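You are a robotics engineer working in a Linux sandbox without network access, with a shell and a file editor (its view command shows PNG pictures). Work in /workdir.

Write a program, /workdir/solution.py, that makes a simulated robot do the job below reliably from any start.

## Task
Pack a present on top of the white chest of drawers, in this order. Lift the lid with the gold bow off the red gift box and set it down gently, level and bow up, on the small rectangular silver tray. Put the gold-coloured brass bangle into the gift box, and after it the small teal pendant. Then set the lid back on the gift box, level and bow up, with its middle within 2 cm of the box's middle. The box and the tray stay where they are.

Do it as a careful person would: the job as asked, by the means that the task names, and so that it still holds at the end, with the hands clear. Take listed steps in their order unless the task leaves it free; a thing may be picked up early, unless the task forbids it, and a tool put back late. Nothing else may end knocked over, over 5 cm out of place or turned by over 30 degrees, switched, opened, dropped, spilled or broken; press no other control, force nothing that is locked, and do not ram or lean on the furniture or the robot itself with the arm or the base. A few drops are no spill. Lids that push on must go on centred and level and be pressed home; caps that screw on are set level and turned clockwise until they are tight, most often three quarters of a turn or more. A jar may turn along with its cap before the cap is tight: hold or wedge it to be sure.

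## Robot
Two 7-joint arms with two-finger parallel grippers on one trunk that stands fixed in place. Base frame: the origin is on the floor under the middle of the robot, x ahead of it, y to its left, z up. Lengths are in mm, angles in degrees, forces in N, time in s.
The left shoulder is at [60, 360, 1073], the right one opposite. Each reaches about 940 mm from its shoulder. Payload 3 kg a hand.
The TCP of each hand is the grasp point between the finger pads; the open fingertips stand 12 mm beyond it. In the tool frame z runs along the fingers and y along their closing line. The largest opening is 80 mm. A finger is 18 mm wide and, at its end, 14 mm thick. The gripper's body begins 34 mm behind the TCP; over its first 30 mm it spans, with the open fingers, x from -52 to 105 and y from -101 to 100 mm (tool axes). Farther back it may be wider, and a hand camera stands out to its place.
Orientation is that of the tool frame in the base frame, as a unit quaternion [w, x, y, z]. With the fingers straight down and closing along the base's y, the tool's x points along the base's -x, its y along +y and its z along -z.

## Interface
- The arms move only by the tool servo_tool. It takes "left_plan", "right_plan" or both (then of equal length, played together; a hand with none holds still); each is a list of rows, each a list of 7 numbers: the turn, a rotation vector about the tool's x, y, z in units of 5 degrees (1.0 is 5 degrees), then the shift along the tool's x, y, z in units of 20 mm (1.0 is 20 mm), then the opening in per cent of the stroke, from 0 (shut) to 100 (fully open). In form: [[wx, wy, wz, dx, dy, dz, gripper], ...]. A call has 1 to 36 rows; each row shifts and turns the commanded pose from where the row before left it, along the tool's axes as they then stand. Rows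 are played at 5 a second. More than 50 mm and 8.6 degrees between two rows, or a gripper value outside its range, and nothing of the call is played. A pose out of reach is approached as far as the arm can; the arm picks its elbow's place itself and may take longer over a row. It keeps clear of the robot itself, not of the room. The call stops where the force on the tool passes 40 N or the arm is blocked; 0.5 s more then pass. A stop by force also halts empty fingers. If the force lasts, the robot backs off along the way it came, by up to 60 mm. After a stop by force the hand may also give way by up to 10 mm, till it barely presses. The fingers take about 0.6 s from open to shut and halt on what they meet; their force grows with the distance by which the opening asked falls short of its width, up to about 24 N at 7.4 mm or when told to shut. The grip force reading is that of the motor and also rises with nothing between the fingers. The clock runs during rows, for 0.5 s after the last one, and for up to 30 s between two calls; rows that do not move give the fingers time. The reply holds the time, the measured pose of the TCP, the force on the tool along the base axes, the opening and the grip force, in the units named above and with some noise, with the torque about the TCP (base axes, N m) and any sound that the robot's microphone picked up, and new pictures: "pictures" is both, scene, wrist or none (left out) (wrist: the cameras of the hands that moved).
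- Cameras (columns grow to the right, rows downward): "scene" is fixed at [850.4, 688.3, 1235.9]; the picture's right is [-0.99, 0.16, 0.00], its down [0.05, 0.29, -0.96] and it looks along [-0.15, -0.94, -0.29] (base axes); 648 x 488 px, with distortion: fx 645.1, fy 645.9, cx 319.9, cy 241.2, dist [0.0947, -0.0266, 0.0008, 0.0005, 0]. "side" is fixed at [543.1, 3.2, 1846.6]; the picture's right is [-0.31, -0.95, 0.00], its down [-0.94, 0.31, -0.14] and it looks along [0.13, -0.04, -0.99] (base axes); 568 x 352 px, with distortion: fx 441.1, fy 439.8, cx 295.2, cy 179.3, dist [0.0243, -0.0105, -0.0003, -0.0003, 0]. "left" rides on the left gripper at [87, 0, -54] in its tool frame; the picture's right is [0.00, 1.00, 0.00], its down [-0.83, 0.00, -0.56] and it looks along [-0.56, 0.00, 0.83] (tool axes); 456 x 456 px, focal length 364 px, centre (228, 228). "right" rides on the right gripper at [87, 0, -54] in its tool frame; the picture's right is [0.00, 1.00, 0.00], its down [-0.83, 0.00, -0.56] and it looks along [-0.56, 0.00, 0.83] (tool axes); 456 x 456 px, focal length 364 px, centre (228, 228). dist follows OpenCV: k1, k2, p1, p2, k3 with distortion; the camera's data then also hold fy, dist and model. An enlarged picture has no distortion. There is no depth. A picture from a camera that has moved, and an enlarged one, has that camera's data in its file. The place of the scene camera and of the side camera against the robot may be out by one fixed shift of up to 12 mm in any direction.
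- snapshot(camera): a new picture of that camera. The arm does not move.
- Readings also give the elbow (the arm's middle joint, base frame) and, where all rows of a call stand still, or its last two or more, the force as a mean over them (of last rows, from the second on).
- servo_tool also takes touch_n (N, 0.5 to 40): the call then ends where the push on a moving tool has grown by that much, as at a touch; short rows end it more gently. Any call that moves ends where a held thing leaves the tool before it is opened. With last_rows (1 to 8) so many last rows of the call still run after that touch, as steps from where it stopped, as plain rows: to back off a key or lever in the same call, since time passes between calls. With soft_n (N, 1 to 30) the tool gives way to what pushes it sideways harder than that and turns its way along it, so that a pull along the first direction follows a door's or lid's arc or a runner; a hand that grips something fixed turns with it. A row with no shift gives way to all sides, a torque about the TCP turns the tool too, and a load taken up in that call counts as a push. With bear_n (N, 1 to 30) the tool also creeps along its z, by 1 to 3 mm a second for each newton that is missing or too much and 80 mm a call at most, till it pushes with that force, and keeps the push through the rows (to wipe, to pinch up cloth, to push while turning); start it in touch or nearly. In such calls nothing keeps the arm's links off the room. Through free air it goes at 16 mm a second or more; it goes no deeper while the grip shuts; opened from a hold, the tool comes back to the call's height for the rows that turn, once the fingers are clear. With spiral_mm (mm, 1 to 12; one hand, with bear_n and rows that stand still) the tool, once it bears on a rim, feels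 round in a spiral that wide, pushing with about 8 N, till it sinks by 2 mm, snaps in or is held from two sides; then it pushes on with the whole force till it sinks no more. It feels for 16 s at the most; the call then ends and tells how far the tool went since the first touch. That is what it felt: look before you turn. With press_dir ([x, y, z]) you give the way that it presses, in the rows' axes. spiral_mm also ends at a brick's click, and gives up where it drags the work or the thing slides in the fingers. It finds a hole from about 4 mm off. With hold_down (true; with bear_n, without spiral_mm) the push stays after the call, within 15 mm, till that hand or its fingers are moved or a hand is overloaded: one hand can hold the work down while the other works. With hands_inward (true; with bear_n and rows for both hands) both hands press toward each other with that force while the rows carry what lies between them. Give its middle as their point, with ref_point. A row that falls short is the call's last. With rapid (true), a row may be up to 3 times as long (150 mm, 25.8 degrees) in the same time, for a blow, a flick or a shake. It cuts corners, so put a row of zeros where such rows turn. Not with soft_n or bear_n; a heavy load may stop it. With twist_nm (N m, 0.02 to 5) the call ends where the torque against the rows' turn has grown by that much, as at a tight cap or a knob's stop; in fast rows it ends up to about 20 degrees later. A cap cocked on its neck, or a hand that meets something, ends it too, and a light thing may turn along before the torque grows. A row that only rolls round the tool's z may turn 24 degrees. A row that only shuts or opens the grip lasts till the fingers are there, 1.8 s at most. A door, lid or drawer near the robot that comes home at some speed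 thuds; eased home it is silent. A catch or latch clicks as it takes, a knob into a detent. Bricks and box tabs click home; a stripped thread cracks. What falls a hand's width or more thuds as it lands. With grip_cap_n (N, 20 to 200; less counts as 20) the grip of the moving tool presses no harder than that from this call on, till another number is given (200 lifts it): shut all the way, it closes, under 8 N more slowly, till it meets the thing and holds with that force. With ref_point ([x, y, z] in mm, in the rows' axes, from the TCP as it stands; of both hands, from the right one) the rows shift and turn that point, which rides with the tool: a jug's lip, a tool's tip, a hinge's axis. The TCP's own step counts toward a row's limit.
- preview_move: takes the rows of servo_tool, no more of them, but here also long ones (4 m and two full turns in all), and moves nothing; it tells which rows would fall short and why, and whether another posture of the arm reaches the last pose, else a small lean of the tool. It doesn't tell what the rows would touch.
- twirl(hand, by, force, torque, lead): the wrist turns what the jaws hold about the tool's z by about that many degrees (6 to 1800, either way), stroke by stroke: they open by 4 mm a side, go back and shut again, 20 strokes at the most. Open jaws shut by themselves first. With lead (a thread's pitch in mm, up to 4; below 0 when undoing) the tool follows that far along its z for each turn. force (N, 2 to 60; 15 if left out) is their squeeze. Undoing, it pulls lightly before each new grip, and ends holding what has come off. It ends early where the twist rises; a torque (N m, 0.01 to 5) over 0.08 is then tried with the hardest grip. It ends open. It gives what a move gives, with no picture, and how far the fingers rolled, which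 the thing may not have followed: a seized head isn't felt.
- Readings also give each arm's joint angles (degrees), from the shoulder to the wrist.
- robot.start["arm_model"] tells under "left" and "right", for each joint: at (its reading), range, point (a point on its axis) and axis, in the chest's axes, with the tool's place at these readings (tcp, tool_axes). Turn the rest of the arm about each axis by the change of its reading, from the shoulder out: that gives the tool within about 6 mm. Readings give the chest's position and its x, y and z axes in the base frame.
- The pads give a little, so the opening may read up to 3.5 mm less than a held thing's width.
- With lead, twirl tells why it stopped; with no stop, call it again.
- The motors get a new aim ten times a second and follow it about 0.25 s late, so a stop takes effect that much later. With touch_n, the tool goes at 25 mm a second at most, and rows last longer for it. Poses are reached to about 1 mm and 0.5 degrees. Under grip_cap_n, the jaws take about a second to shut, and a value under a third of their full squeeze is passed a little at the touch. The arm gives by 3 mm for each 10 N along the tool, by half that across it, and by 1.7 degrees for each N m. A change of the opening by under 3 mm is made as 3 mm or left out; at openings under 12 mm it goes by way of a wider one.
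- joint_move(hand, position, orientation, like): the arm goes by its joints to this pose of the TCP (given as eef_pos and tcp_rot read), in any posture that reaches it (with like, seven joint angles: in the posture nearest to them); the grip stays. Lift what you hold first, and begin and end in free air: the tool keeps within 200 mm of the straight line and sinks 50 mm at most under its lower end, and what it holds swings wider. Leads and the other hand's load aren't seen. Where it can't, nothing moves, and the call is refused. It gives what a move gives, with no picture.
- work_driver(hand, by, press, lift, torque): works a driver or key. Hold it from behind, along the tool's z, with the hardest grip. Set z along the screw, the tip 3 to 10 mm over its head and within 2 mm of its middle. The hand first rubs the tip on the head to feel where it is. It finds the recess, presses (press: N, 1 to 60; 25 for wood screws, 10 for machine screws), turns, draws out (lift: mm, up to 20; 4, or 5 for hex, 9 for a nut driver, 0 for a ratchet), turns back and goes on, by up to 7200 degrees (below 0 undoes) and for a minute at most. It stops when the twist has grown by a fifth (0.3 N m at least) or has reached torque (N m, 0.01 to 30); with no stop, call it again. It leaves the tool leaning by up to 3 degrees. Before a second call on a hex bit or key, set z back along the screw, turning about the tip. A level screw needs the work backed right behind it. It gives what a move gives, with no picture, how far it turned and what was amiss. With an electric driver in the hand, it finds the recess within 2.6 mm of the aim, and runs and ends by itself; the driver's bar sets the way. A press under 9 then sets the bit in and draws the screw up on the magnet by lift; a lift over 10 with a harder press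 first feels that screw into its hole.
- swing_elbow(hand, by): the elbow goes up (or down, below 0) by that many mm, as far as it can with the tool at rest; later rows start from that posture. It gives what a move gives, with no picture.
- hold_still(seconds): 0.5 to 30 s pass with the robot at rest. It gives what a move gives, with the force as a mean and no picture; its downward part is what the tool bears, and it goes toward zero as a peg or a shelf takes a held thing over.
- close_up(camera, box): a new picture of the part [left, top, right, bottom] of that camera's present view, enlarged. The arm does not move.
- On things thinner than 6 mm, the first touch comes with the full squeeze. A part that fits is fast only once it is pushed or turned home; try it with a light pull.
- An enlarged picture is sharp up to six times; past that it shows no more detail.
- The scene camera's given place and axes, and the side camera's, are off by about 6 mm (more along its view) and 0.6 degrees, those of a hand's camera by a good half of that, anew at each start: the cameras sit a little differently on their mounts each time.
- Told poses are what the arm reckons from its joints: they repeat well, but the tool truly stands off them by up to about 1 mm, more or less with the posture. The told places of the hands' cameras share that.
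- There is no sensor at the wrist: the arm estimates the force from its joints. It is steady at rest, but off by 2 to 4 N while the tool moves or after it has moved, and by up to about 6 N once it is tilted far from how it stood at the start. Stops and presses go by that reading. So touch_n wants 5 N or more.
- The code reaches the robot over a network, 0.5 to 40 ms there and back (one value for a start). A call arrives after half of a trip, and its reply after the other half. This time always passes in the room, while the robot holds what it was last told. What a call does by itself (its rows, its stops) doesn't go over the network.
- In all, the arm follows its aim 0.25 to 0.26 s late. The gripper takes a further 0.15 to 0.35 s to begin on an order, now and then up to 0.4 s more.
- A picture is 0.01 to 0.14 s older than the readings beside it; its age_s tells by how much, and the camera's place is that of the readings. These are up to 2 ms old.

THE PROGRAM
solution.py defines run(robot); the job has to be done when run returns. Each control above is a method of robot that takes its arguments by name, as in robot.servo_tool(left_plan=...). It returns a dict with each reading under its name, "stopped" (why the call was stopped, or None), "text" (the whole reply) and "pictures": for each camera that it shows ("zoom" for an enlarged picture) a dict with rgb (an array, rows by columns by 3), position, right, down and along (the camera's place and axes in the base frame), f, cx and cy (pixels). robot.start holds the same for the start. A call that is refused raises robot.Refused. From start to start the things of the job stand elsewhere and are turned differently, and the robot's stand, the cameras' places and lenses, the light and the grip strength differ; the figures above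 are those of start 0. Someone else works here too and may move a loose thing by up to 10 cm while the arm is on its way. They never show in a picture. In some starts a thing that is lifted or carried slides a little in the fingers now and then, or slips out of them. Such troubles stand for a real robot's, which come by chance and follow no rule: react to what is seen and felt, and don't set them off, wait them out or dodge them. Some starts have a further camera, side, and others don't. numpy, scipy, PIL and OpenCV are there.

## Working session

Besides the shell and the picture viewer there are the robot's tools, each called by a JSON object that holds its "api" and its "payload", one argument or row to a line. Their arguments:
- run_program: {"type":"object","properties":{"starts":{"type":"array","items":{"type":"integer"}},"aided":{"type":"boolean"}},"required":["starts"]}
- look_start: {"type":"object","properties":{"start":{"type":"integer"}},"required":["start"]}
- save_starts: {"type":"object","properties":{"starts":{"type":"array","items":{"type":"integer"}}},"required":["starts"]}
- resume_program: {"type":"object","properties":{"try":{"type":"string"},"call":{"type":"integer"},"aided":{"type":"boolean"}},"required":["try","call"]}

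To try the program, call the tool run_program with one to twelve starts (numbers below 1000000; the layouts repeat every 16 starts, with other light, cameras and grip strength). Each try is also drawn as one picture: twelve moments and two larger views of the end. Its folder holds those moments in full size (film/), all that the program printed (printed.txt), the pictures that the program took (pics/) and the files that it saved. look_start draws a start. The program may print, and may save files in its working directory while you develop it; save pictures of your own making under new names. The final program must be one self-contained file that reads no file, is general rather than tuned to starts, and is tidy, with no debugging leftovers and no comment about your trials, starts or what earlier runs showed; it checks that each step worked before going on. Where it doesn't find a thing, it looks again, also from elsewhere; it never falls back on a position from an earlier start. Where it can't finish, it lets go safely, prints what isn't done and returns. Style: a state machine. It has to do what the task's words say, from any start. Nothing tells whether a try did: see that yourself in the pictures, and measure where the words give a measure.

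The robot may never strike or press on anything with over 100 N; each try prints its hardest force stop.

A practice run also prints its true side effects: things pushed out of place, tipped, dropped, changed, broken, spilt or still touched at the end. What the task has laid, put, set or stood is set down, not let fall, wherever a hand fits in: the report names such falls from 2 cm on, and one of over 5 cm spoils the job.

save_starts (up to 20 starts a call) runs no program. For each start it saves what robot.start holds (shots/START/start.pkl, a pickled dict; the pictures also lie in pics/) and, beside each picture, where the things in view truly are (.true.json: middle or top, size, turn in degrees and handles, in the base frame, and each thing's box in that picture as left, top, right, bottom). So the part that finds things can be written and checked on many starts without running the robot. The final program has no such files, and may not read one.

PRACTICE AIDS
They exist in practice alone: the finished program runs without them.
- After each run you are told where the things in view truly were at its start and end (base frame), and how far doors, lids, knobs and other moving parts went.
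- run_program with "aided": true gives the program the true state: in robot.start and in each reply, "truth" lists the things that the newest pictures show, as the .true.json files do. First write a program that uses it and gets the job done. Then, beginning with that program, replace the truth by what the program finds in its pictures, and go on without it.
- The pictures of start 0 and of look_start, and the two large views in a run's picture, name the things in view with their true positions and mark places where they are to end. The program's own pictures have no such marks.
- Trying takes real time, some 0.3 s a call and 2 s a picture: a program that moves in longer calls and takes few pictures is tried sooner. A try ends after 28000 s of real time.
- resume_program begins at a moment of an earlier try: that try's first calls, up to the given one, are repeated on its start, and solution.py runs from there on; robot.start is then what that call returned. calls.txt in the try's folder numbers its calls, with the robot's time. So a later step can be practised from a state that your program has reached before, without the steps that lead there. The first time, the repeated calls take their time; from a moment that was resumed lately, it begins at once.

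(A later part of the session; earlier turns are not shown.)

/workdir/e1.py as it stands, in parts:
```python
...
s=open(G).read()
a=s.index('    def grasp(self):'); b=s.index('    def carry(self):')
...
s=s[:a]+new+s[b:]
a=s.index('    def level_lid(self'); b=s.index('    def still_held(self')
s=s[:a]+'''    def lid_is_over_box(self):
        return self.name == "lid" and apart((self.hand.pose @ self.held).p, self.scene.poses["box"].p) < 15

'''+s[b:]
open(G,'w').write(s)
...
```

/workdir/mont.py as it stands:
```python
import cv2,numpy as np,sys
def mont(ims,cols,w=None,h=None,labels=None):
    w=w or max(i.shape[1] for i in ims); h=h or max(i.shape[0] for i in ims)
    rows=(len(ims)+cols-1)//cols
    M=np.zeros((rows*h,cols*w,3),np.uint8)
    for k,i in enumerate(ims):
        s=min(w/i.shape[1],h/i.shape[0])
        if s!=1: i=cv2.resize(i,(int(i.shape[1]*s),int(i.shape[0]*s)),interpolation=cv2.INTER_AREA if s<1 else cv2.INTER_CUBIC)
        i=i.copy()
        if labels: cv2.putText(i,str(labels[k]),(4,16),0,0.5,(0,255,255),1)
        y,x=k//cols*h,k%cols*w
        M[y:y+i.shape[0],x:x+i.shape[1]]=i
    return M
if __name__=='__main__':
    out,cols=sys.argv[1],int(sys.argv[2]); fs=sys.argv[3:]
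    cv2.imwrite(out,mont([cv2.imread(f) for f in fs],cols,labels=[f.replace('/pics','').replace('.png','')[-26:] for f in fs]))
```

{"api": "run_program", "payload": {
  "starts": [189,190,191,192,193,194,195,196,197,198,199,200]
}}

```text
start 189: the program ran to its end; ended at 271 s after 167 calls; force stops 0; side effects: none; picture: runs/044_start189/film.png
truly, at the start (base frame, mm): box lid middle [792.0, -25.0, 892.0], turned -180.0 degrees; silver tray top [674.0, 54.0, 864.0], turned 82.0 degrees; brass bangle middle [752.0, -139.0, 868.0], turned 161.0 degrees; gift box middle [792.0, -25.0, 876.0], turned -180.0 degrees; teal resin pendant middle [615.0, -93.0, 863.0], turned 138.0 degrees; rubber stamp middle [663.0, -250.0, 899.0], turned -90.0 degrees; kitchen scale tare button middle [584.0, 275.0, 879.0], slid to -0.0 (shut 0.0, open 2.0); silver display tray middle [674.0, 54.0, 864.0], turned 82.0 degrees; kitchen scale middle [670.0, 330.0, 869.0], turned -90.0 degrees; bottom left small parts cabinet drawer middle [915.0, 146.0, 1160.0], slid to 0.0 (shut 0.0, open 125.0); ink pad middle [713.0, -370.0, 868.0], turned -90.0 degrees; bottom second small parts cabinet drawer middle [915.0, 49.0, 1160.0], slid to 0.0 (shut 0.0, open 125.0); middle left small parts cabinet drawer middle [915.0, 146.0, 1257.0], slid to 0.0 (shut 0.0, open 125.0); middle second small parts cabinet drawer middle [915.0, 49.0, 1257.0], slid to 0.0 (shut 0.0, open 125.0); bottom third small parts cabinet drawer middle [915.0, -48.0, 1160.0], slid to 0.0 (shut 0.0, open 125.0); top left small parts cabinet drawer middle [915.0, 146.0, 1354.0], slid to 0.0 (shut 0.0, open 125.0)
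truly, at the end (base frame, mm): box lid middle [792.0, -25.0, 892.0], turned -179.0 degrees; silver tray top [674.0, 54.0, 864.0], turned 82.0 degrees; brass bangle middle [792.0, -24.0, 872.0], turned 154.0 degrees; gift box middle [792.0, -25.0, 876.0], turned -179.0 degrees; teal resin pendant middle [786.0, -25.0, 867.0], turned 111.0 degrees; kitchen scale middle [670.0, 330.0, 869.0], turned -90.0 degrees; ink pad middle [713.0, -370.0, 868.0], turned -90.0 degrees; rubber stamp middle [663.0, -250.0, 899.0], turned -90.0 degrees; pencil middle [883.0, -374.0, 949.0], turned -29.0 degrees; pen middle [886.0, -405.0, 935.0], turned 29.0 degrees; pen middle [909.0, -418.0, 935.0], turned 91.0 degrees; marker pen middle [913.0, -373.0, 931.0], turned 17.0 degrees; pencil middle [938.0, -405.0, 949.0], turned 150.0 degrees; pen pot middle [911.0, -390.0, 909.0], turned -90.0 degrees; pen middle [935.0, -376.0, 935.0], turned -152.0 degrees
truly, parts that move: kitchen scale tare button slides from 0 (shut) to 2 (open) mm: -0 at the start, -0 to -0 on the way, -0 at the end; bottom left small parts cabinet drawer slides from 0 (shut) to 125 (open) mm: 0 at the start, 0 to 0 on the way, 0 at the end; bottom second small parts cabinet drawer slides from 0 (shut) to 125 (open) mm: 0 at the start, 0 to 0 on the way, 0 at the end; middle left small parts cabinet drawer slides from 0 (shut) to 125 (open) mm: 0 at the start, 0 to 0 on the way, 0 at the end; middle second small parts cabinet drawer slides from 0 (shut) to 125 (open) mm: 0 at the start, 0 to 0 on the way, 0 at the end; bottom third small parts cabinet drawer slides from 0 (shut) to 125 (open) mm: 0 at the start, 0 to 0 on the way, 0 at the end; top left small parts cabinet drawer slides from 0 (shut) to 125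 (open) mm: 0 at the start, 0 to 0 on the way, 0 at the end; bottom right small parts cabinet drawer slides from 0 (shut) to 125 (open) mm: 0 at the start, 0 to 0 on the way, 0 at the end
The lid has slid in the fingers
The present is packed.

start 190: the program ran to its end; ended at 232 s after 117 calls; force stops 0; side effects: none; picture: runs/044_start190/film.png
truly, at the start (base frame, mm): box lid middle [849.0, 13.0, 892.0], turned 180.0 degrees; silver tray top [756.0, 163.0, 864.0], turned 90.0 degrees; brass bangle middle [872.0, 118.0, 868.0], turned 1.0 degrees; gift box middle [849.0, 13.0, 876.0], turned 180.0 degrees; teal resin pendant middle [701.0, -43.0, 863.0], turned 17.0 degrees; rubber stamp middle [720.0, -212.0, 899.0], turned -90.0 degrees; middle right small parts cabinet drawer middle [1015.0, -146.0, 1257.0], slid to 0.0 (shut 0.0, open 125.0); bottom right small parts cabinet drawer middle [1015.0, -146.0, 1160.0], slid to 0.0 (shut 0.0, open 125.0); kitchen scale tare button middle [684.0, 275.0, 879.0], slid to -0.0 (shut 0.0, open 2.0); middle third small parts cabinet drawer middle [1015.0, -49.0, 1257.0], slid to 0.0 (shut 0.0, open 125.0); bottom third small parts cabinet drawer middle [1015.0, -49.0, 1160.0], slid to 0.0 (shut 0.0, open 125.0); ink pad middle [770.0, -332.0, 868.0], turned -90.0 degrees; top third small parts cabinet drawer middle [1015.0, -49.0, 1354.0], slid to 0.0 (shut 0.0, open 125.0); middle second small parts cabinet drawer middle [1015.0, 48.0, 1257.0], slid to 0.0 (shut 0.0, open 125.0); bottom second small parts cabinet drawer middle [1015.0, 48.0, 1160.0], slid to 0.0 (shut 0.0, open 125.0); silver display tray middle [756.0, 163.0, 864.0], turned 90.0 degrees
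truly, at the end (base frame, mm): box lid middle [757.0, 164.0, 895.0], turned 162.0 degrees; silver tray top [756.0, 163.0, 864.0], turned 90.0 degrees; brass bangle middle [947.0, 79.0, 868.0], turned 5.0 degrees; gift box middle [851.0, 13.0, 876.0], turned -178.0 degrees; teal resin pendant middle [701.0, -43.0, 863.0], turned 17.0 degrees; kitchen scale tare button middle [684.0, 275.0, 879.0], slid to -0.0 (shut 0.0, open 2.0); ink pad middle [770.0, -332.0, 868.0], turned -90.0 degrees; kitchen scale middle [770.0, 330.0, 869.0], turned -90.0 degrees; rubber stamp middle [720.0, -212.0, 899.0], turned -90.0 degrees
truly, parts that move: middle right small parts cabinet drawer slides from 0 (shut) to 125 (open) mm: 0 at the start, 0 to 0 on the way, 0 at the end; bottom right small parts cabinet drawer slides from 0 (shut) to 125 (open) mm: 0 at the start, 0 to 0 on the way, 0 at the end; kitchen scale tare button slides from 0 (shut) to 2 (open) mm: -0 at the start, -0 to -0 on the way, -0 at the end; middle third small parts cabinet drawer slides from 0 (shut) to 125 (open) mm: 0 at the start, 0 to 0 on the way, 0 at the end; bottom third small parts cabinet drawer slides from 0 (shut) to 125 (open) mm: 0 at the start, 0 to 0 on the way, 0 at the end; top third small parts cabinet drawer slides from 0 (shut) to 125 (open) mm: 0 at the start, 0 to 0 on the way, 0 at the end; middle second small parts cabinet drawer slides from 0 (shut) to 125 (open) mm: 0 at the start, 0 to 0 on the way, 0 at the end; bottom second small parts cabinet drawer slides from 0 (shut) to 125 (open) mm: 0 at the start, 0 to 0 on the way, 0 at the end
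No clear way to take the bangle
No clear way to take the bangle
No clear way to take the bangle
No clear way to take the bangle
Not done: the bangle into the box; the pendant into the box; the lid onto the box

start 191: the program ran to its end; ended at 237 s after 139 calls; force stops 0; side effects: none; picture: runs/044_start191/film.png
truly, at the start (base frame, mm): box lid middle [848.0, -75.0, 892.0], turned 180.0 degrees; silver tray top [644.0, 58.0, 864.0], turned 56.0 degrees; brass bangle middle [954.0, -328.0, 868.0], turned 112.0 degrees; gift box middle [848.0, -75.0, 876.0], turned 180.0 degrees; teal resin pendant middle [631.0, -100.0, 863.0], turned 10.0 degrees; silver display tray middle [644.0, 58.0, 864.0], turned 56.0 degrees; kitchen scale tare button middle [634.0, 225.0, 879.0], slid to -0.0 (shut 0.0, open 2.0); rubber stamp middle [719.0, -300.0, 899.0], turned -90.0 degrees; kitchen scale middle [720.0, 280.0, 869.0], turned -90.0 degrees; ink pad middle [769.0, -420.0, 868.0], turned -90.0 degrees
truly, at the end (base frame, mm): box lid middle [849.0, -76.0, 892.0], turned -179.0 degrees; silver tray top [644.0, 58.0, 864.0], turned 56.0 degrees; brass bangle middle [849.0, -77.0, 872.0], turned 112.0 degrees; gift box middle [849.0, -77.0, 876.0], turned -179.0 degrees; teal resin pendant middle [846.0, -75.0, 867.0], turned 69.0 degrees; rubber stamp middle [719.0, -300.0, 899.0], turned -90.0 degrees; ink pad middle [769.0, -420.0, 868.0], turned -90.0 degrees; kitchen scale tare button middle [634.0, 225.0, 879.0], slid to -0.0 (shut 0.0, open 2.0); kitchen scale middle [720.0, 280.0, 869.0], turned -90.0 degrees; pencil middle [933.0, -424.0, 949.0], turned -29.0 degrees; pen middle [936.0, -455.0, 935.0], turned 29.0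 degrees
truly, parts that move: kitchen scale tare button slides from 0 (shut) to 2 (open) mm: -0 at the start, -0 to -0 on the way, -0 at the end; bottom left small parts cabinet drawer slides from 0 (shut) to 125 (open) mm: 0 at the start, 0 to 0 on the way, 0 at the end; middle left small parts cabinet drawer slides from 0 (shut) to 125 (open) mm: 0 at the start, 0 to 0 on the way, 0 at the end; bottom right small parts cabinet drawer slides from 0 (shut) to 125 (open) mm: 0 at the start, 0 to 0 on the way, 0 at the end; middle right small parts cabinet drawer slides from 0 (shut) to 125 (open) mm: 0 at the start, 0 to 0 on the way, 0 at the end; bottom third small parts cabinet drawer slides from 0 (shut) to 125 (open) mm: 0 at the start, 0 to 0 on the way, 0 at the end; top right small parts cabinet drawer slides from 0 (shut) to 125 (open) mm: 0 at the start, 0 to 0 on the way, 0 at the end; middle third small parts cabinet drawer slides from 0 (shut) to 125 (open) mm: 0 at the start, 0 to 0 on the way, 0 at the end
The present is packed.

start 192: the program ran to its end; ended at 225 s after 136 calls; force stops 0; side effects: none; picture: runs/044_start192/film.png
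truly, at the start (base frame, mm): box lid middle [832.0, -75.0, 892.0], turned -180.0 degrees; silver tray top [903.0, 53.0, 864.0], turned -2.0 degrees; brass bangle middle [630.0, -103.0, 868.0], turned 165.0 degrees; gift box middle [832.0, -75.0, 876.0], turned -180.0 degrees; teal resin pendant middle [905.0, -279.0, 863.0], turned 108.0 degrees; kitchen scale tare button middle [634.0, 225.0, 879.0], slid to -0.0 (shut 0.0, open 2.0); kitchen scale middle [720.0, 280.0, 869.0], turned -90.0 degrees; rubber stamp middle [704.0, -300.0, 899.0], turned -90.0 degrees; bottom left small parts cabinet drawer middle [965.0, 96.0, 1160.0], slid to 0.0 (shut 0.0, open 125.0); bottom second small parts cabinet drawer middle [965.0, -1.0, 1160.0], slid to 0.0 (shut 0.0, open 125.0); middle left small parts cabinet drawer middle [965.0, 96.0, 1257.0], slid to 0.0 (shut 0.0, open 125.0); ink pad middle [754.0, -420.0, 868.0], turned -90.0 degrees; silver display tray middle [903.0, 53.0, 864.0], turned -2.0 degrees; middle second small parts cabinet drawer middle [965.0, -1.0, 1257.0], slid to 0.0 (shut 0.0, open 125.0); middle right small parts cabinet drawer middle [965.0, -196.0, 1257.0], slid to 0.0 (shut 0.0, open 125.0); bottom right small parts cabinet drawer middle [965.0, -196.0, 1160.0], slid to 0.0 (shut 0.0, open 125.0)
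truly, at the end (base frame, mm): box lid middle [836.0, -76.0, 892.0], turned -177.0 degrees; silver tray top [903.0, 53.0, 864.0], turned -3.0 degrees; brass bangle middle [838.0, -75.0, 872.0], turned 166.0 degrees; gift box middle [836.0, -75.0, 876.0], turned -177.0 degrees; teal resin pendant middle [835.0, -76.0, 867.0], turned 127.0 degrees; rubber stamp middle [704.0, -300.0, 899.0], turned -90.0 degrees; ink pad middle [754.0, -420.0, 868.0], turned -90.0 degrees; kitchen scale tare button middle [634.0, 225.0, 879.0], slid to -0.0 (shut 0.0, open 2.0); kitchen scale middle [720.0, 280.0, 869.0], turned -90.0 degrees; pencil middle [933.0, -424.0, 949.0], turned -29.0 degrees; pen middle [936.0, -455.0, 935.0], turned 29.0 degrees
truly, parts that move: kitchen scale tare button slides from 0 (shut) to 2 (open) mm: -0 at the start, -0 to -0 on the way, -0 at the end; bottom left small parts cabinet drawer slides from 0 (shut) to 125 (open) mm: 0 at the start, 0 to 0 on the way, 0 at the end; bottom second small parts cabinet drawer slides from 0 (shut) to 125 (open) mm: 0 at the start, 0 to 0 on the way, 0 at the end; middle left small parts cabinet drawer slides from 0 (shut) to 125 (open) mm: 0 at the start, 0 to 0 on the way, 0 at the end; middle second small parts cabinet drawer slides from 0 (shut) to 125 (open) mm: 0 at the start, 0 to 0 on the way, 0 at the end; middle right small parts cabinet drawer slides from 0 (shut) to 125 (open) mm: 0 at the start, 0 to 0 on the way, 0 at the end; bottom right small parts cabinet drawer slides from 0 (shut) to 125 (open) mm: 0 at the start, 0 to 0 on the way, 0 at the end; top right small parts cabinet drawer slides from 0 (shut) to 125 (open) mm: 0 at the start, 0 to 0 on the way, 0 at the end
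The present is packed.

start 193: the program ran to its end; ended at 262 s after 155 calls; force stops 0; side effects: none; picture: runs/044_start193/film.png
truly, at the start (base frame, mm): box lid middle [907.0, -75.0, 892.0], turned -180.0 degrees; silver tray top [644.0, 74.0, 864.0], turned -37.0 degrees; brass bangle middle [984.0, -263.0, 868.0], turned 80.0 degrees; gift box middle [907.0, -75.0, 876.0], turned -180.0 degrees; teal resin pendant middle [620.0, -223.0, 863.0], turned 163.0 degrees; kitchen scale tare button middle [634.0, 225.0, 879.0], slid to -0.0 (shut 0.0, open 2.0); silver display tray middle [644.0, 74.0, 864.0], turned -37.0 degrees; rubber stamp middle [779.0, -300.0, 899.0], turned -90.0 degrees; bottom left small parts cabinet drawer middle [965.0, 96.0, 1160.0], slid to 0.0 (shut 0.0, open 125.0); middle left small parts cabinet drawer middle [965.0, 96.0, 1257.0], slid to 0.0 (shut 0.0, open 125.0); kitchen scale middle [720.0, 280.0, 869.0], turned -90.0 degrees; bottom second small parts cabinet drawer middle [965.0, -1.0, 1160.0], slid to 0.0 (shut 0.0, open 125.0); middle second small parts cabinet drawer middle [965.0, -1.0, 1257.0], slid to 0.0 (shut 0.0, open 125.0); ink pad middle [829.0, -420.0, 868.0], turned -90.0 degrees; top second small parts cabinet drawer middle [965.0, -1.0, 1354.0], slid to 0.0 (shut 0.0, open 125.0); bottom right small parts cabinet drawer middle [965.0, -196.0, 1160.0], slid to 0.0 (shut 0.0, open 125.0)
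truly, at the end (base frame, mm): box lid middle [863.0, -45.0, 892.0], turned -178.0 degrees; silver tray top [644.0, 74.0, 864.0], turned -37.0 degrees; brass bangle middle [863.0, -47.0, 872.0], turned 87.0 degrees; gift box middle [863.0, -45.0, 876.0], turned -178.0 degrees; teal resin pendant middle [859.0, -51.0, 867.0], turned 151.0 degrees; kitchen scale tare button middle [634.0, 225.0, 879.0], slid to -0.0 (shut 0.0, open 2.0); kitchen scale middle [720.0, 280.0, 869.0], turned -90.0 degrees; rubber stamp middle [779.0, -300.0, 899.0], turned -90.0 degrees; ink pad middle [829.0, -420.0, 868.0], turned -90.0 degrees; pencil middle [933.0, -424.0, 949.0], turned -29.0 degrees; pen middle [936.0, -455.0, 935.0], turned 29.0 degrees
truly, parts that move: kitchen scale tare button slides from 0 (shut) to 2 (open) mm: -0 at the start, -0 to -0 on the way, -0 at the end; bottom left small parts cabinet drawer slides from 0 (shut) to 125 (open) mm: 0 at the start, 0 to 0 on the way, 0 at the end; middle left small parts cabinet drawer slides from 0 (shut) to 125 (open) mm: 0 at the start, 0 to 0 on the way, 0 at the end; bottom second small parts cabinet drawer slides from 0 (shut) to 125 (open) mm: 0 at the start, 0 to 0 on the way, 0 at the end; middle second small parts cabinet drawer slides from 0 (shut) to 125 (open) mm: 0 at the start, 0 to 0 on the way, 0 at the end; top second small parts cabinet drawer slides from 0 (shut) to 125 (open) mm: 0 at the start, 0 to 0 on the way, 0 at the end; bottom right small parts cabinet drawer slides from 0 (shut) to 125 (open) mm: 0 at the start, 0 to 0 on the way, 0 at the end; middle right small parts cabinet drawer slides from 0 (shut) to 125 (open) mm: 0 at the start, 0 to 0 on the way, 0 at the end
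The present is packed.

start 194: the program ran to its end; ended at 206 s after 131 calls; force stops 0; side effects: none; picture: runs/044_start194/film.png
truly, at the start (base frame, mm): box lid middle [836.0, -25.0, 892.0], turned -180.0 degrees; silver tray top [683.0, 119.0, 864.0], turned -23.0 degrees; brass bangle middle [811.0, -250.0, 868.0], turned 14.0 degrees; gift box middle [836.0, -25.0, 876.0], turned -180.0 degrees; teal resin pendant middle [653.0, -174.0, 863.0], turned -12.0 degrees; bottom left small parts cabinet drawer middle [915.0, 146.0, 1160.0], slid to 0.0 (shut 0.0, open 125.0); middle left small parts cabinet drawer middle [915.0, 146.0, 1257.0], slid to 0.0 (shut 0.0, open 125.0); bottom second small parts cabinet drawer middle [915.0, 49.0, 1160.0], slid to 0.0 (shut 0.0, open 125.0); steel key ring middle [916.0, 49.0, 1133.0], turned 180.0 degrees; rubber stamp middle [707.0, -250.0, 899.0], turned -90.0 degrees; middle second small parts cabinet drawer middle [915.0, 49.0, 1257.0], slid to 0.0 (shut 0.0, open 125.0); silver display tray middle [683.0, 119.0, 864.0], turned -23.0 degrees; kitchen scale tare button middle [584.0, 275.0, 879.0], slid to -0.0 (shut 0.0, open 2.0); bottom third small parts cabinet drawer middle [915.0, -48.0, 1160.0], slid to 0.0 (shut 0.0, open 125.0); ink pad middle [757.0, -370.0, 868.0], turned -90.0 degrees; top second small parts cabinet drawer middle [915.0, 49.0, 1354.0], slid to 0.0 (shut 0.0, open 125.0)
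truly, at the end (base frame, mm): box lid middle [835.0, -27.0, 892.0], turned 179.0 degrees; silver tray top [683.0, 119.0, 864.0], turned -23.0 degrees; brass bangle middle [839.0, -28.0, 872.0], turned 59.0 degrees; gift box middle [836.0, -27.0, 876.0], turned 180.0 degrees; teal resin pendant middle [835.0, -25.0, 867.0], turned 44.0 degrees; kitchen scale middle [670.0, 330.0, 869.0], turned -90.0 degrees; kitchen scale tare button middle [584.0, 275.0, 879.0], slid to -0.0 (shut 0.0, open 2.0); ink pad middle [757.0, -370.0, 868.0], turned -90.0 degrees; rubber stamp middle [707.0, -250.0, 899.0], turned -90.0 degrees; pencil middle [883.0, -374.0, 949.0], turned -29.0 degrees; pen middle [886.0, -405.0, 935.0], turned 29.0 degrees; pen middle [909.0, -418.0, 935.0], turned 91.0 degrees; marker pen middle [913.0, -373.0, 931.0], turned 17.0 degrees; pencil middle [938.0, -405.0, 949.0], turned 150.0 degrees; pen pot middle [911.0, -390.0, 909.0], turned -90.0 degrees; pen middle [935.0, -376.0, 935.0], turned -152.0 degrees
truly, parts that move: bottom left small parts cabinet drawer slides from 0 (shut) to 125 (open) mm: 0 at the start, 0 to 0 on the way, 0 at the end; middle left small parts cabinet drawer slides from 0 (shut) to 125 (open) mm: 0 at the start, 0 to 0 on the way, 0 at the end; bottom second small parts cabinet drawer slides from 0 (shut) to 125 (open) mm: 0 at the start, 0 to 0 on the way, 0 at the end; middle second small parts cabinet drawer slides from 0 (shut) to 125 (open) mm: 0 at the start, 0 to 0 on the way, 0 at the end; kitchen scale tare button slides from 0 (shut) to 2 (open) mm: -0 at the start, -0 to -0 on the way, -0 at the end; bottom third small parts cabinet drawer slides from 0 (shut) to 125 (open) mm: 0 at the start, 0 to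 0 on the way, 0 at the end; top second small parts cabinet drawer slides from 0 (shut) to 125 (open) mm: 0 at the start, 0 to 0 on the way, 0 at the end; bottom right small parts cabinet drawer slides from 0 (shut) to 125 (open) mm: 0 at the start, 0 to 0 on the way, 0 at the end
The present is packed.

start 195: the program ran to its end; ended at 199 s after 125 calls; force stops 0; side effects: none; picture: runs/044_start195/film.png
truly, at the start (base frame, mm): box lid middle [799.0, -73.0, 892.0], turned 180.0 degrees; silver tray top [749.0, 65.0, 864.0], turned -170.0 degrees; brass bangle middle [834.0, -181.0, 868.0], turned -166.0 degrees; gift box middle [799.0, -73.0, 876.0], turned 180.0 degrees; teal resin pendant middle [668.0, -106.0, 863.0], turned -39.0 degrees; kitchen scale tare button middle [634.0, 175.0, 879.0], slid to -0.0 (shut 0.0, open 2.0); rubber stamp middle [670.0, -298.0, 899.0], turned -90.0 degrees; kitchen scale middle [720.0, 230.0, 869.0], turned -90.0 degrees; copper jump ring middle [921.0, -140.0, 1230.0], turned 180.0 degrees; silver display tray middle [749.0, 65.0, 864.0], turned -170.0 degrees; bottom right small parts cabinet drawer middle [965.0, -246.0, 1160.0], slid to 0.0 (shut 0.0, open 125.0); middle right small parts cabinet drawer middle [965.0, -246.0, 1257.0], slid to 0.0 (shut 0.0, open 125.0); ink pad middle [720.0, -418.0, 868.0], turned -90.0 degrees; bottom third small parts cabinet drawer middle [965.0, -149.0, 1160.0], slid to 0.0 (shut 0.0, open 125.0); middle third small parts cabinet drawer middle [965.0, -149.0, 1257.0], slid to 0.0 (shut 0.0, open 125.0); top right small parts cabinet drawer middle [965.0, -246.0, 1354.0], slid to 0.0 (shut 0.0, open 125.0)
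truly, at the end (base frame, mm): box lid middle [800.0, -71.0, 892.0], turned -175.0 degrees; silver tray top [749.0, 65.0, 864.0], turned -170.0 degrees; brass bangle middle [801.0, -73.0, 872.0], turned 170.0 degrees; gift box middle [800.0, -71.0, 876.0], turned -175.0 degrees; teal resin pendant middle [803.0, -70.0, 867.0], turned -45.0 degrees; ink pad middle [720.0, -418.0, 868.0], turned -90.0 degrees; rubber stamp middle [670.0, -298.0, 899.0], turned -90.0 degrees; kitchen scale middle [720.0, 230.0, 869.0], turned -90.0 degrees; kitchen scale tare button middle [634.0, 175.0, 879.0], slid to -0.0 (shut 0.0, open 2.0); pencil middle [933.0, -474.0, 949.0], turned -29.0 degrees; pen middle [936.0, -505.0, 935.0], turned 29.0 degrees
truly, parts that move: kitchen scale tare button slides from 0 (shut) to 2 (open) mm: -0 at the start, -0 to -0 on the way, -0 at the end; bottom right small parts cabinet drawer slides from 0 (shut) to 125 (open) mm: 0 at the start, 0 to 0 on the way, 0 at the end; middle right small parts cabinet drawer slides from 0 (shut) to 125 (open) mm: 0 at the start, 0 to 0 on the way, 0 at the end; bottom third small parts cabinet drawer slides from 0 (shut) to 125 (open) mm: 0 at the start, 0 to 0 on the way, 0 at the end; middle third small parts cabinet drawer slides from 0 (shut) to 125 (open) mm: 0 at the start, 0 to 0 on the way, 0 at the end; top right small parts cabinet drawer slides from 0 (shut) to 125 (open) mm: 0 at the start, 0 to 0 on the way, 0 at the end; top third small parts cabinet drawer slides from 0 (shut) to 125 (open) mm: 0 at the start, 0 to 0 on the way, 0 at the end; middle left small parts cabinet drawer slides from 0 (shut) to 125 (open) mm: 0 at the start, 0 to 0 on the way, 0 at the end
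The present is packed.

start 196: the program ran to its end; ended at 260 s after 146 calls; force stops 0; side effects: none; picture: runs/044_start196/film.png
truly, at the start (base frame, mm): box lid middle [799.0, 13.0, 892.0], turned 180.0 degrees; silver tray top [669.0, 15.0, 864.0], turned 172.0 degrees; brass bangle middle [770.0, -165.0, 868.0], turned 148.0 degrees; gift box middle [799.0, 13.0, 876.0], turned 180.0 degrees; teal resin pendant middle [687.0, 123.0, 863.0], turned 5.0 degrees; rubber stamp middle [670.0, -212.0, 899.0], turned -90.0 degrees; kitchen scale tare button middle [634.0, 275.0, 879.0], slid to -0.0 (shut 0.0, open 2.0); kitchen scale middle [720.0, 330.0, 869.0], turned -90.0 degrees; ink pad middle [720.0, -332.0, 868.0], turned -90.0 degrees; silver display tray middle [669.0, 15.0, 864.0], turned 172.0 degrees; middle left small parts cabinet drawer middle [965.0, 145.0, 1257.0], slid to 0.0 (shut 0.0, open 125.0); bottom left small parts cabinet drawer middle [965.0, 145.0, 1160.0], slid to 0.0 (shut 0.0, open 125.0)
truly, at the end (base frame, mm): box lid middle [669.0, 15.0, 895.0], turned 152.0 degrees; silver tray top [669.0, 15.0, 864.0], turned 172.0 degrees; brass bangle middle [798.0, 12.0, 872.0], turned 163.0 degrees; gift box middle [799.0, 11.0, 876.0], turned -177.0 degrees; teal resin pendant middle [741.0, -14.0, 867.0], turned 75.0 degrees; kitchen scale tare button middle [634.0, 275.0, 879.0], slid to -0.0 (shut 0.0, open 2.0); ink pad middle [720.0, -332.0, 868.0], turned -90.0 degrees; kitchen scale middle [720.0, 330.0, 869.0], turned -90.0 degrees; rubber stamp middle [670.0, -212.0, 899.0], turned -90.0 degrees; pencil middle [933.0, -374.0, 949.0], turned -29.0 degrees; pen middle [936.0, -405.0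, 935.0], turned 29.0 degrees
truly, parts that move: kitchen scale tare button slides from 0 (shut) to 2 (open) mm: -0 at the start, -0 to -0 on the way, -0 at the end; middle left small parts cabinet drawer slides from 0 (shut) to 125 (open) mm: 0 at the start, 0 to 0 on the way, 0 at the end; bottom left small parts cabinet drawer slides from 0 (shut) to 125 (open) mm: 0 at the start, 0 to 0 on the way, 0 at the end; bottom right small parts cabinet drawer slides from 0 (shut) to 125 (open) mm: 0 at the start, 0 to 0 on the way, 0 at the end; middle right small parts cabinet drawer slides from 0 (shut) to 125 (open) mm: 0 at the start, 0 to 0 on the way, 0 at the end; top right small parts cabinet drawer slides from 0 (shut) to 125 (open) mm: 0 at the start, 0 to 0 on the way, 0 at the end; middle second small parts cabinet drawer slides from 0 (shut) to 125 (open) mm: 0 at the start, 0 to 0 on the way, 0 at the end; bottom second small parts cabinet drawer slides from 0 (shut) to 125 (open) mm: 0 at the start, 0 to 0 on the way, 0 at the end
Setback: stopped in row 16 (right hand): the held thing left the tool; the commanded pose is now the measured one
Lost the pendant
No clear way to take the pendant
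No clear way to take the pendant
No clear way to take the pendant
Not done: the pendant into the box; the lid onto the box

start 197: the program ran to its end; ended at 207 s after 124 calls; force stops 0; side effects: none; picture: runs/044_start197/film.png
truly, at the start (base frame, mm): box lid middle [849.0, 10.0, 892.0], turned 180.0 degrees; silver tray top [704.0, 122.0, 864.0], turned 171.0 degrees; brass bangle middle [653.0, -27.0, 868.0], turned -62.0 degrees; gift box middle [849.0, 10.0, 876.0], turned 180.0 degrees; teal resin pendant middle [733.0, -119.0, 863.0], turned -165.0 degrees; rubber stamp middle [720.0, -215.0, 899.0], turned -90.0 degrees; ink pad middle [770.0, -335.0, 868.0], turned -90.0 degrees; kitchen scale tare button middle [684.0, 275.0, 879.0], slid to -0.0 (shut 0.0, open 2.0); kitchen scale middle [770.0, 330.0, 869.0], turned -90.0 degrees; silver display tray middle [704.0, 122.0, 864.0], turned 171.0 degrees; pencil middle [983.0, -374.0, 949.0], turned -29.0 degrees; bottom right small parts cabinet drawer middle [1015.0, -146.0, 1160.0], slid to 0.0 (shut 0.0, open 125.0); pen middle [986.0, -405.0, 935.0], turned 29.0 degrees; bottom left small parts cabinet drawer middle [1015.0, 145.0, 1160.0], slid to 0.0 (shut 0.0, open 125.0); middle left small parts cabinet drawer middle [1015.0, 145.0, 1257.0], slid to 0.0 (shut 0.0, open 125.0); copper jump ring middle [971.0, -40.0, 1230.0], turned 180.0 degrees
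truly, at the end (base frame, mm): box lid middle [847.0, 12.0, 892.0], turned -180.0 degrees; silver tray top [704.0, 122.0, 864.0], turned 171.0 degrees; brass bangle middle [849.0, 9.0, 872.0], turned -71.0 degrees; gift box middle [848.0, 12.0, 876.0], turned -180.0 degrees; teal resin pendant middle [850.0, 7.0, 867.0], turned -148.0 degrees; kitchen scale tare button middle [684.0, 275.0, 879.0], slid to -0.0 (shut 0.0, open 2.0); ink pad middle [770.0, -335.0, 868.0], turned -90.0 degrees; kitchen scale middle [770.0, 330.0, 869.0], turned -90.0 degrees; rubber stamp middle [720.0, -215.0, 899.0], turned -90.0 degrees
truly, parts that move: kitchen scale tare button slides from 0 (shut) to 2 (open) mm: -0 at the start, -0 to -0 on the way, -0 at the end; bottom right small parts cabinet drawer slides from 0 (shut) to 125 (open) mm: 0 at the start, 0 to 0 on the way, 0 at the end; bottom left small parts cabinet drawer slides from 0 (shut) to 125 (open) mm: 0 at the start, 0 to 0 on the way, 0 at the end; middle left small parts cabinet drawer slides from 0 (shut) to 125 (open) mm: 0 at the start, 0 to 0 on the way, 0 at the end; top left small parts cabinet drawer slides from 0 (shut) to 125 (open) mm: 0 at the start, 0 to 0 on the way, 0 at the end; middle second small parts cabinet drawer slides from 0 (shut) to 125 (open) mm: 0 at the start, 0 to 0 on the way, 0 at the end; bottom second small parts cabinet drawer slides from 0 (shut) to 125 (open) mm: 0 at the start, 0 to 0 on the way, 0 at the end; top second small parts cabinet drawer slides from 0 (shut) to 125 (open) mm: 0 at the start, 0 to 0 on the way, 0 at the end
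The present is packed.

start 198: the program ran to its end; ended at 263 s after 159 calls; force stops 0; side effects: none; picture: runs/044_start198/film.png
truly, at the start (base frame, mm): box lid middle [807.0, -25.0, 892.0], turned 180.0 degrees; silver tray top [889.0, 117.0, 864.0], turned 100.0 degrees; brass bangle middle [937.0, -270.0, 868.0], turned -102.0 degrees; gift box middle [807.0, -25.0, 876.0], turned 180.0 degrees; teal resin pendant middle [630.0, 21.0, 863.0], turned 42.0 degrees; rubber stamp middle [679.0, -250.0, 899.0], turned -90.0 degrees; kitchen scale tare button middle [584.0, 275.0, 879.0], slid to -0.0 (shut 0.0, open 2.0); ink pad middle [729.0, -370.0, 868.0], turned -90.0 degrees; bottom right small parts cabinet drawer middle [915.0, -146.0, 1160.0], slid to 0.0 (shut 0.0, open 125.0); kitchen scale middle [670.0, 330.0, 869.0], turned -90.0 degrees; pencil middle [883.0, -374.0, 949.0], turned -29.0 degrees; middle right small parts cabinet drawer middle [915.0, -146.0, 1257.0], slid to 0.0 (shut 0.0, open 125.0); bottom third small parts cabinet drawer middle [915.0, -49.0, 1160.0], slid to 0.0 (shut 0.0, open 125.0); pen middle [886.0, -405.0, 935.0], turned 29.0 degrees; bottom left small parts cabinet drawer middle [915.0, 145.0, 1160.0], slid to 0.0 (shut 0.0, open 125.0); middle third small parts cabinet drawer middle [915.0, -49.0, 1257.0], slid to 0.0 (shut 0.0, open 125.0)
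truly, at the end (base frame, mm): box lid middle [806.0, -28.0, 892.0], turned -176.0 degrees; silver tray top [889.0, 117.0, 864.0], turned 100.0 degrees; brass bangle middle [807.0, -27.0, 872.0], turned -75.0 degrees; gift box middle [807.0, -28.0, 876.0], turned -175.0 degrees; teal resin pendant middle [802.0, -25.0, 867.0], turned 58.0 degrees; kitchen scale middle [670.0, 330.0, 869.0], turned -90.0 degrees; kitchen scale tare button middle [584.0, 275.0, 879.0], slid to -0.0 (shut 0.0, open 2.0); ink pad middle [729.0, -370.0, 868.0], turned -90.0 degrees; rubber stamp middle [679.0, -250.0, 899.0], turned -90.0 degrees; pencil middle [883.0, -374.0, 949.0], turned -29.0 degrees; pen middle [886.0, -405.0, 935.0], turned 29.0 degrees; pen middle [909.0, -418.0, 935.0], turned 91.0 degrees; marker pen middle [913.0, -373.0, 931.0], turned 17.0 degrees; pencil middle [938.0, -406.0, 949.0], turned 150.0 degrees; pen pot middle [910.0, -390.0, 909.0], turned -90.0 degrees; pen middle [935.0, -376.0, 935.0], turned -152.0 degrees
truly, parts that move: kitchen scale tare button slides from 0 (shut) to 2 (open) mm: -0 at the start, -0 to -0 on the way, -0 at the end; bottom right small parts cabinet drawer slides from 0 (shut) to 125 (open) mm: 0 at the start, 0 to 0 on the way, 0 at the end; middle right small parts cabinet drawer slides from 0 (shut) to 125 (open) mm: 0 at the start, 0 to 0 on the way, 0 at the end; bottom third small parts cabinet drawer slides from 0 (shut) to 125 (open) mm: 0 at the start, 0 to 0 on the way, 0 at the end; bottom left small parts cabinet drawer slides from 0 (shut) to 125 (open) mm: 0 at the start, 0 to 0 on the way, 0 at the end; middle third small parts cabinet drawer slides from 0 (shut) to 125 (open) mm: 0 at the start, 0 to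 0 on the way, 0 at the end; middle left small parts cabinet drawer slides from 0 (shut) to 125 (open) mm: 0 at the start, 0 to 0 on the way, 0 at the end; top right small parts cabinet drawer slides from 0 (shut) to 125 (open) mm: 0 at the start, 0 to 0 on the way, 0 at the end
Setback: no clear way
The present is packed.

start 199: the program ran to its end; ended at 222 s after 138 calls; force stops 0; side effects: none; picture: runs/044_start199/film.png
truly, at the start (base frame, mm): box lid middle [853.0, -125.0, 892.0], turned -180.0 degrees; silver tray top [675.0, -78.0, 864.0], turned -5.0 degrees; brass bangle middle [856.0, -277.0, 868.0], turned 55.0 degrees; gift box middle [853.0, -125.0, 876.0], turned -180.0 degrees; teal resin pendant middle [633.0, -179.0, 863.0], turned -166.0 degrees; kitchen scale tare button middle [634.0, 175.0, 879.0], slid to -0.0 (shut 0.0, open 2.0); rubber stamp middle [724.0, -350.0, 899.0], turned -90.0 degrees; kitchen scale middle [720.0, 230.0, 869.0], turned -90.0 degrees; ink pad middle [774.0, -470.0, 868.0], turned -90.0 degrees; silver display tray middle [675.0, -78.0, 864.0], turned -5.0 degrees; bottom right small parts cabinet drawer middle [965.0, -246.0, 1160.0], slid to 0.0 (shut 0.0, open 125.0); bottom left small parts cabinet drawer middle [965.0, 45.0, 1160.0], slid to 0.0 (shut 0.0, open 125.0); pencil middle [933.0, -474.0, 949.0], turned -29.0 degrees; middle right small parts cabinet drawer middle [965.0, -246.0, 1257.0], slid to 0.0 (shut 0.0, open 125.0); middle left small parts cabinet drawer middle [965.0, 45.0, 1257.0], slid to 0.0 (shut 0.0, open 125.0); pen middle [936.0, -505.0, 935.0], turned 29.0 degrees
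truly, at the end (base frame, mm): box lid middle [857.0, -121.0, 892.0], turned 180.0 degrees; silver tray top [675.0, -78.0, 864.0], turned -5.0 degrees; brass bangle middle [855.0, -120.0, 872.0], turned 102.0 degrees; gift box middle [856.0, -121.0, 876.0], turned -180.0 degrees; teal resin pendant middle [859.0, -121.0, 867.0], turned -95.0 degrees; rubber stamp middle [724.0, -350.0, 899.0], turned -90.0 degrees; ink pad middle [774.0, -470.0, 868.0], turned -90.0 degrees; kitchen scale middle [720.0, 230.0, 869.0], turned -90.0 degrees; kitchen scale tare button middle [634.0, 175.0, 879.0], slid to -0.0 (shut 0.0, open 2.0); pencil middle [933.0, -474.0, 949.0], turned -29.0 degrees; pen middle [936.0, -505.0, 935.0], turned 29.0 degrees
truly, parts that move: kitchen scale tare button slides from 0 (shut) to 2 (open) mm: -0 at the start, -0 to -0 on the way, -0 at the end; bottom right small parts cabinet drawer slides from 0 (shut) to 125 (open) mm: 0 at the start, 0 to 0 on the way, 0 at the end; bottom left small parts cabinet drawer slides from 0 (shut) to 125 (open) mm: 0 at the start, 0 to 0 on the way, 0 at the end; middle right small parts cabinet drawer slides from 0 (shut) to 125 (open) mm: 0 at the start, 0 to 0 on the way, 0 at the end; middle left small parts cabinet drawer slides from 0 (shut) to 125 (open) mm: 0 at the start, 0 to 0 on the way, 0 at the end; bottom third small parts cabinet drawer slides from 0 (shut) to 125 (open) mm: 0 at the start, 0 to 0 on the way, 0 at the end; middle third small parts cabinet drawer slides from 0 (shut) to 125 (open) mm: 0 at the start, 0 to 0 on the way, 0 at the end; top right small parts cabinet drawer slides from 0 (shut) to 125 (open) mm: 0 at the start, 0 to 0 on the way, 0 at the end
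Setback: the lid stopped short of its seat
The present is packed.

start 200: the program ran to its end; ended at 366 s after 193 calls; force stops 0; side effects: none; picture: runs/044_start200/film.png
truly, at the start (base frame, mm): box lid middle [906.0, -75.0, 892.0], turned 180.0 degrees; silver tray top [773.0, 36.0, 864.0], turned 113.0 degrees; brass bangle middle [699.0, -156.0, 868.0], turned -147.0 degrees; gift box middle [906.0, -75.0, 876.0], turned 180.0 degrees; teal resin pendant middle [595.0, -45.0, 863.0], turned 125.0 degrees; kitchen scale tare button middle [634.0, 225.0, 879.0], slid to -0.0 (shut 0.0, open 2.0); kitchen scale middle [720.0, 280.0, 869.0], turned -90.0 degrees; rubber stamp middle [777.0, -300.0, 899.0], turned -90.0 degrees; silver display tray middle [773.0, 36.0, 864.0], turned 113.0 degrees; bottom left small parts cabinet drawer middle [965.0, 95.0, 1160.0], slid to 0.0 (shut 0.0, open 125.0); silver hook clasp middle [955.0, 89.0, 1230.0], turned -30.0 degrees; middle left small parts cabinet drawer middle [965.0, 95.0, 1257.0], slid to 0.0 (shut 0.0, open 125.0); ink pad middle [827.0, -420.0, 868.0], turned -90.0 degrees; bottom second small parts cabinet drawer middle [965.0, -2.0, 1160.0], slid to 0.0 (shut 0.0, open 125.0); steel key ring middle [966.0, -2.0, 1133.0], turned 180.0 degrees; bottom right small parts cabinet drawer middle [965.0, -196.0, 1160.0], slid to 0.0 (shut 0.0, open 125.0)
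truly, at the end (base frame, mm): box lid middle [773.0, 34.0, 895.0], turned -178.0 degrees; silver tray top [773.0, 36.0, 864.0], turned 113.0 degrees; brass bangle middle [906.0, -75.0, 872.0], turned -178.0 degrees; gift box middle [906.0, -77.0, 876.0], turned 178.0 degrees; teal resin pendant middle [847.0, -77.0, 863.0], turned 108.0 degrees; kitchen scale tare button middle [634.0, 225.0, 879.0], slid to -0.0 (shut 0.0, open 2.0); kitchen scale middle [720.0, 280.0, 869.0], turned -90.0 degrees; rubber stamp middle [777.0, -300.0, 899.0], turned -90.0 degrees; ink pad middle [827.0, -420.0, 868.0], turned -90.0 degrees; pencil middle [933.0, -424.0, 949.0], turned -29.0 degrees; pen middle [936.0, -455.0, 935.0], turned 29.0 degrees
truly, parts that move: kitchen scale tare button slides from 0 (shut) to 2 (open) mm: -0 at the start, -0 to -0 on the way, -0 at the end; bottom left small parts cabinet drawer slides from 0 (shut) to 125 (open) mm: 0 at the start, 0 to 0 on the way, 0 at the end; middle left small parts cabinet drawer slides from 0 (shut) to 125 (open) mm: 0 at the start, 0 to 0 on the way, 0 at the end; bottom second small parts cabinet drawer slides from 0 (shut) to 125 (open) mm: 0 at the start, 0 to 0 on the way, 0 at the end; bottom right small parts cabinet drawer slides from 0 (shut) to 125 (open) mm: 0 at the start, 0 to 0 on the way, 0 at the end; middle right small parts cabinet drawer slides from 0 (shut) to 125 (open) mm: 0 at the start, 0 to 0 on the way, 0 at the end; bottom third small parts cabinet drawer slides from 0 (shut) to 125 (open) mm: 0 at the start, 0 to 0 on the way, 0 at the end; middle third small parts cabinet drawer slides from 0 (shut) to 125 (open) mm: 0 at the start, 0 to 0 on the way, 0 at the end
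Lost the pendant
Not done: the pendant into the box; the lid onto the box
```

```bash
cd /workdir && for r in 190 196 200; do ls runs/044_start$r/pics | grep png | tr '\n' ' ' | cut -c1-900; echo; done; head -c 700 runs/044_start200/calls.txt; echo; wc -l tall.py tb.py mont.py; cat tall.py
```

```text
000_left.png 000_right.png 000_scene.png 000_side.png 009_left.png 011_left.png 014_left.png 019_right.png 022_right.png 024_right.png 030_left.png 034_left.png 040_left.png 042_left.png 045_left.png 049_left.png 055_left.png 058_left.png 064_left.png 072_left.png 074_left.png 077_left.png 082_right.png 084_right.png 086_right.png 092_left.png 094_left.png 097_left.png 101_right.png 104_right.png 106_right.png 111_left.png 113_left.png 115_left.png 120_right.png 122_right.png 124_right.png 130_left.png 132_left.png 134_left.png 139_right.png 141_right.png 143_right.png 

000_left.png 000_right.png 000_scene.png 000_side.png 009_left.png 011_left.png 014_left.png 019_right.png 021_right.png 024_right.png 030_left.png 034_left.png 040_left.png 043_left.png 045_left.png 049_left.png 055_left.png 059_left.png 068_right.png 071_right.png 078_right.png 082_right.png 085_right.png 093_right.png 098_right.png 101_right.png 109_right.png 112_right.png 119_right.png 125_left.png 127_left.png 129_left.png 134_right.png 136_right.png 139_right.png 144_left.png 146_left.png 148_left.png 153_right.png 155_right.png 157_right.png 162_left.png 164_left.png 166_left.png 170_right.png 173_right.png 175_right.png 

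000_left.png 000_right.png 000_scene.png 000_side.png 009_left.png 011_left.png 014_left.png 019_right.png 021_right.png 024_right.png 033_right.png 035_right.png 041_right.png 043_right.png 046_right.png 050_right.png 056_right.png 060_right.png 065_right.png 069_right.png 075_right.png 078_right.png 081_right.png 089_right.png 095_right.png 098_right.png 103_right.png 106_right.png 113_right.png 117_right.png 118_right.png 124_right.png 129_right.png 133_right.png 136_right.png 140_right.png 145_right.png 148_right.png 152_right.png 157_right.png 160_right.png 164_right.png 169_right.png 172_right.png 176_right.png 180_right.png 185_right.png 188_right.png 192_right.png 197_right.png 201_right.png 205_right.png 209_right.png 214_right.png 217_right.png 220_right.png 225_right.png 

1 3.0 s servo_tool
2 6.0 s servo_tool
3 9.0 s servo_tool
4 11.9 s servo_tool
5 12.8 s servo_tool
6 14.3 s servo_tool
7 15.0 s servo_tool
8 16.5 s servo_tool
9 17.3 s servo_tool
10 18.8 s servo_tool
11 19.6 s servo_tool
12 22.3 s servo_tool
13 23.4 s servo_tool
14 24.8 s servo_tool
15 25.5 s servo_tool
16 27.0 s servo_tool
17 27.8 s servo_tool
18 29.3 s servo_tool
19 30.1 s servo_tool
20 32.8 s servo_tool
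21 42.6 s servo_tool
22 46.1 s servo_tool
23 46.8 s servo_tool
24 47.7 s servo_tool
25 48.5 s servo_tool
26 49.6 s servo_tool
27 50.4 s servo_tool
28 51.1 s servo_tool
29 56.5 s servo_tool
30 57.8 s servo_tool
31 59.5 s servo_tool
32 60.3 s servo_tool
33 61.4 s servo_tool
34 62.1 s servo_too
  35 tall.py
  27 tb.py
  16 mont.py
  78 total
# each logged sighting of lid/bangle/pendant again, with a hint that is 80 mm off
import pickle,re,glob,os,sys,collections,numpy as np
src=''.join(open(f).read() for f in sorted(glob.glob('src/*.py'))); ns={}; exec(src,ns); globals().update(ns)
def tool(r,h):
    w,x,y,z=r[h+'_tcp_rot']; return Pose(r[h+'_eef_pos'],Rotation.from_quat([x,y,z,w]).as_matrix())
C=collections.Counter(); rng=np.random.default_rng(1)
for run in sorted(sum((glob.glob(p) for p in sys.argv[1:]),[])):
    if not os.path.exists(run+'/log.pkl'): continue
    L=pickle.load(open(run+'/log.pkl','rb'))
    if L[0][2]['time_s']>5: continue
    T=open(run+'/trace.txt').read().split('\n'); pics=[]; known={}; items=[]
    for l in T:
        m=re.match(r'\s+#(\d+) (\w) .*PIC',l)
        if m: pics.append((int(m[1]),'left' if m[2]=='l' else 'right'))
        if l.startswith('STATE'): state=l.split()[1]; step=int(l.split()[2])
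        m=re.match(r'\s+locate (\w+) -> \[(.*?)\] yaw (\S+)',l)
        if m:
            p=(*map(float,m[2].split(',')),float(m[3]))
            if m[1] in('lid','bangle','pendant') and len(pics)>6 and pics[-1][0]<200: items.append((m[1],state,step,pics[-6:] if state=='survey' else pics[-1:],p,dict(known)))
            known[m[1]]=p
            if m[1]=='lid' and len(pics)<=8: known['box']=(*p[:2],860,p[3])
    mounts={}
    for h in HANDS:
        own=[k for k,hh in pics[:6] if hh==h]
        mounts[h]=calibrate([View(L[k][2]['pictures'][h],tool(L[k][2],h),L[k][2][h+'_opening']) for k in [0]+own])
    V=lambda ks:[View(L[k][2]['pictures'][h],tool(L[k][2],h),L[k][2][h+'_opening'],mounts[h]) for k,h in ks]
    s=Scene(V(pics[:6]))
    for name,state,step,ks,p,known in items:
        s.poses={n:level(*q) for n,q in known.items()}
        s.poses[name]=level(*(np.array(p[:3])+80*toward(rng.uniform(0,360))),rng.uniform(0,90))
        q=s.locate(name,V(ks),140)
        res='none' if q is None else 'ok' if np.linalg.norm(q.p-p[:3])<3 else 'WRONG'
        C[name,state,res]+=1
        if res!='ok': print(run,ks[-1][0],name,state,step,p,res,q and (q.p.round(1),round(q.tilt),s.face_down),flush=True)
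for k in sorted(C): print(k,C[k])
```

```bash
cd /workdir && cat mont.py; cat > pf.py <<'EOF'
import sys,cv2
from mont import mont
cols,sc=int(sys.argv[1]),float(sys.argv[2])
ims=[cv2.resize(cv2.imread('runs/%s/pics/%s.png'%tuple(a.split(':'))),None,fx=sc,fy=sc,interpolation=cv2.INTER_AREA) for a in sys.argv[3:]]
cv2.imwrite('v/a.png',mont(ims,cols,labels=[a[9:] for a in sys.argv[3:]]))
EOF
python3 pf.py 4 0.85 044_start190:{058_left,064_left,074_left,077_left} 044_start196:{109_right,112_right,119_right,129_left} 044_start200:{118_right,124_right,133_right,136_right}
```

```text
import cv2,numpy as np,sys
def mont(ims,cols,w=None,h=None,labels=None):
    w=w or max(i.shape[1] for i in ims); h=h or max(i.shape[0] for i in ims)
    rows=(len(ims)+cols-1)//cols
    M=np.zeros((rows*h,cols*w,3),np.uint8)
    for k,i in enumerate(ims):
        s=min(w/i.shape[1],h/i.shape[0])
        if s!=1: i=cv2.resize(i,(int(i.shape[1]*s),int(i.shape[0]*s)),interpolation=cv2.INTER_AREA if s<1 else cv2.INTER_CUBIC)
        i=i.copy()
        if labels: cv2.putText(i,str(labels[k]),(4,16),0,0.5,(0,255,255),1)
        y,x=k//cols*h,k%cols*w
        M[y:y+i.shape[0],x:x+i.shape[1]]=i
    return M
if __name__=='__main__':
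    out,cols=sys.argv[1],int(sys.argv[2]); fs=sys.argv[3:]
    cv2.imwrite(out,mont([cv2.imread(f) for f in fs],cols,labels=[f.replace('/pics','').replace('.png','')[-26:] for f in fs]))
```

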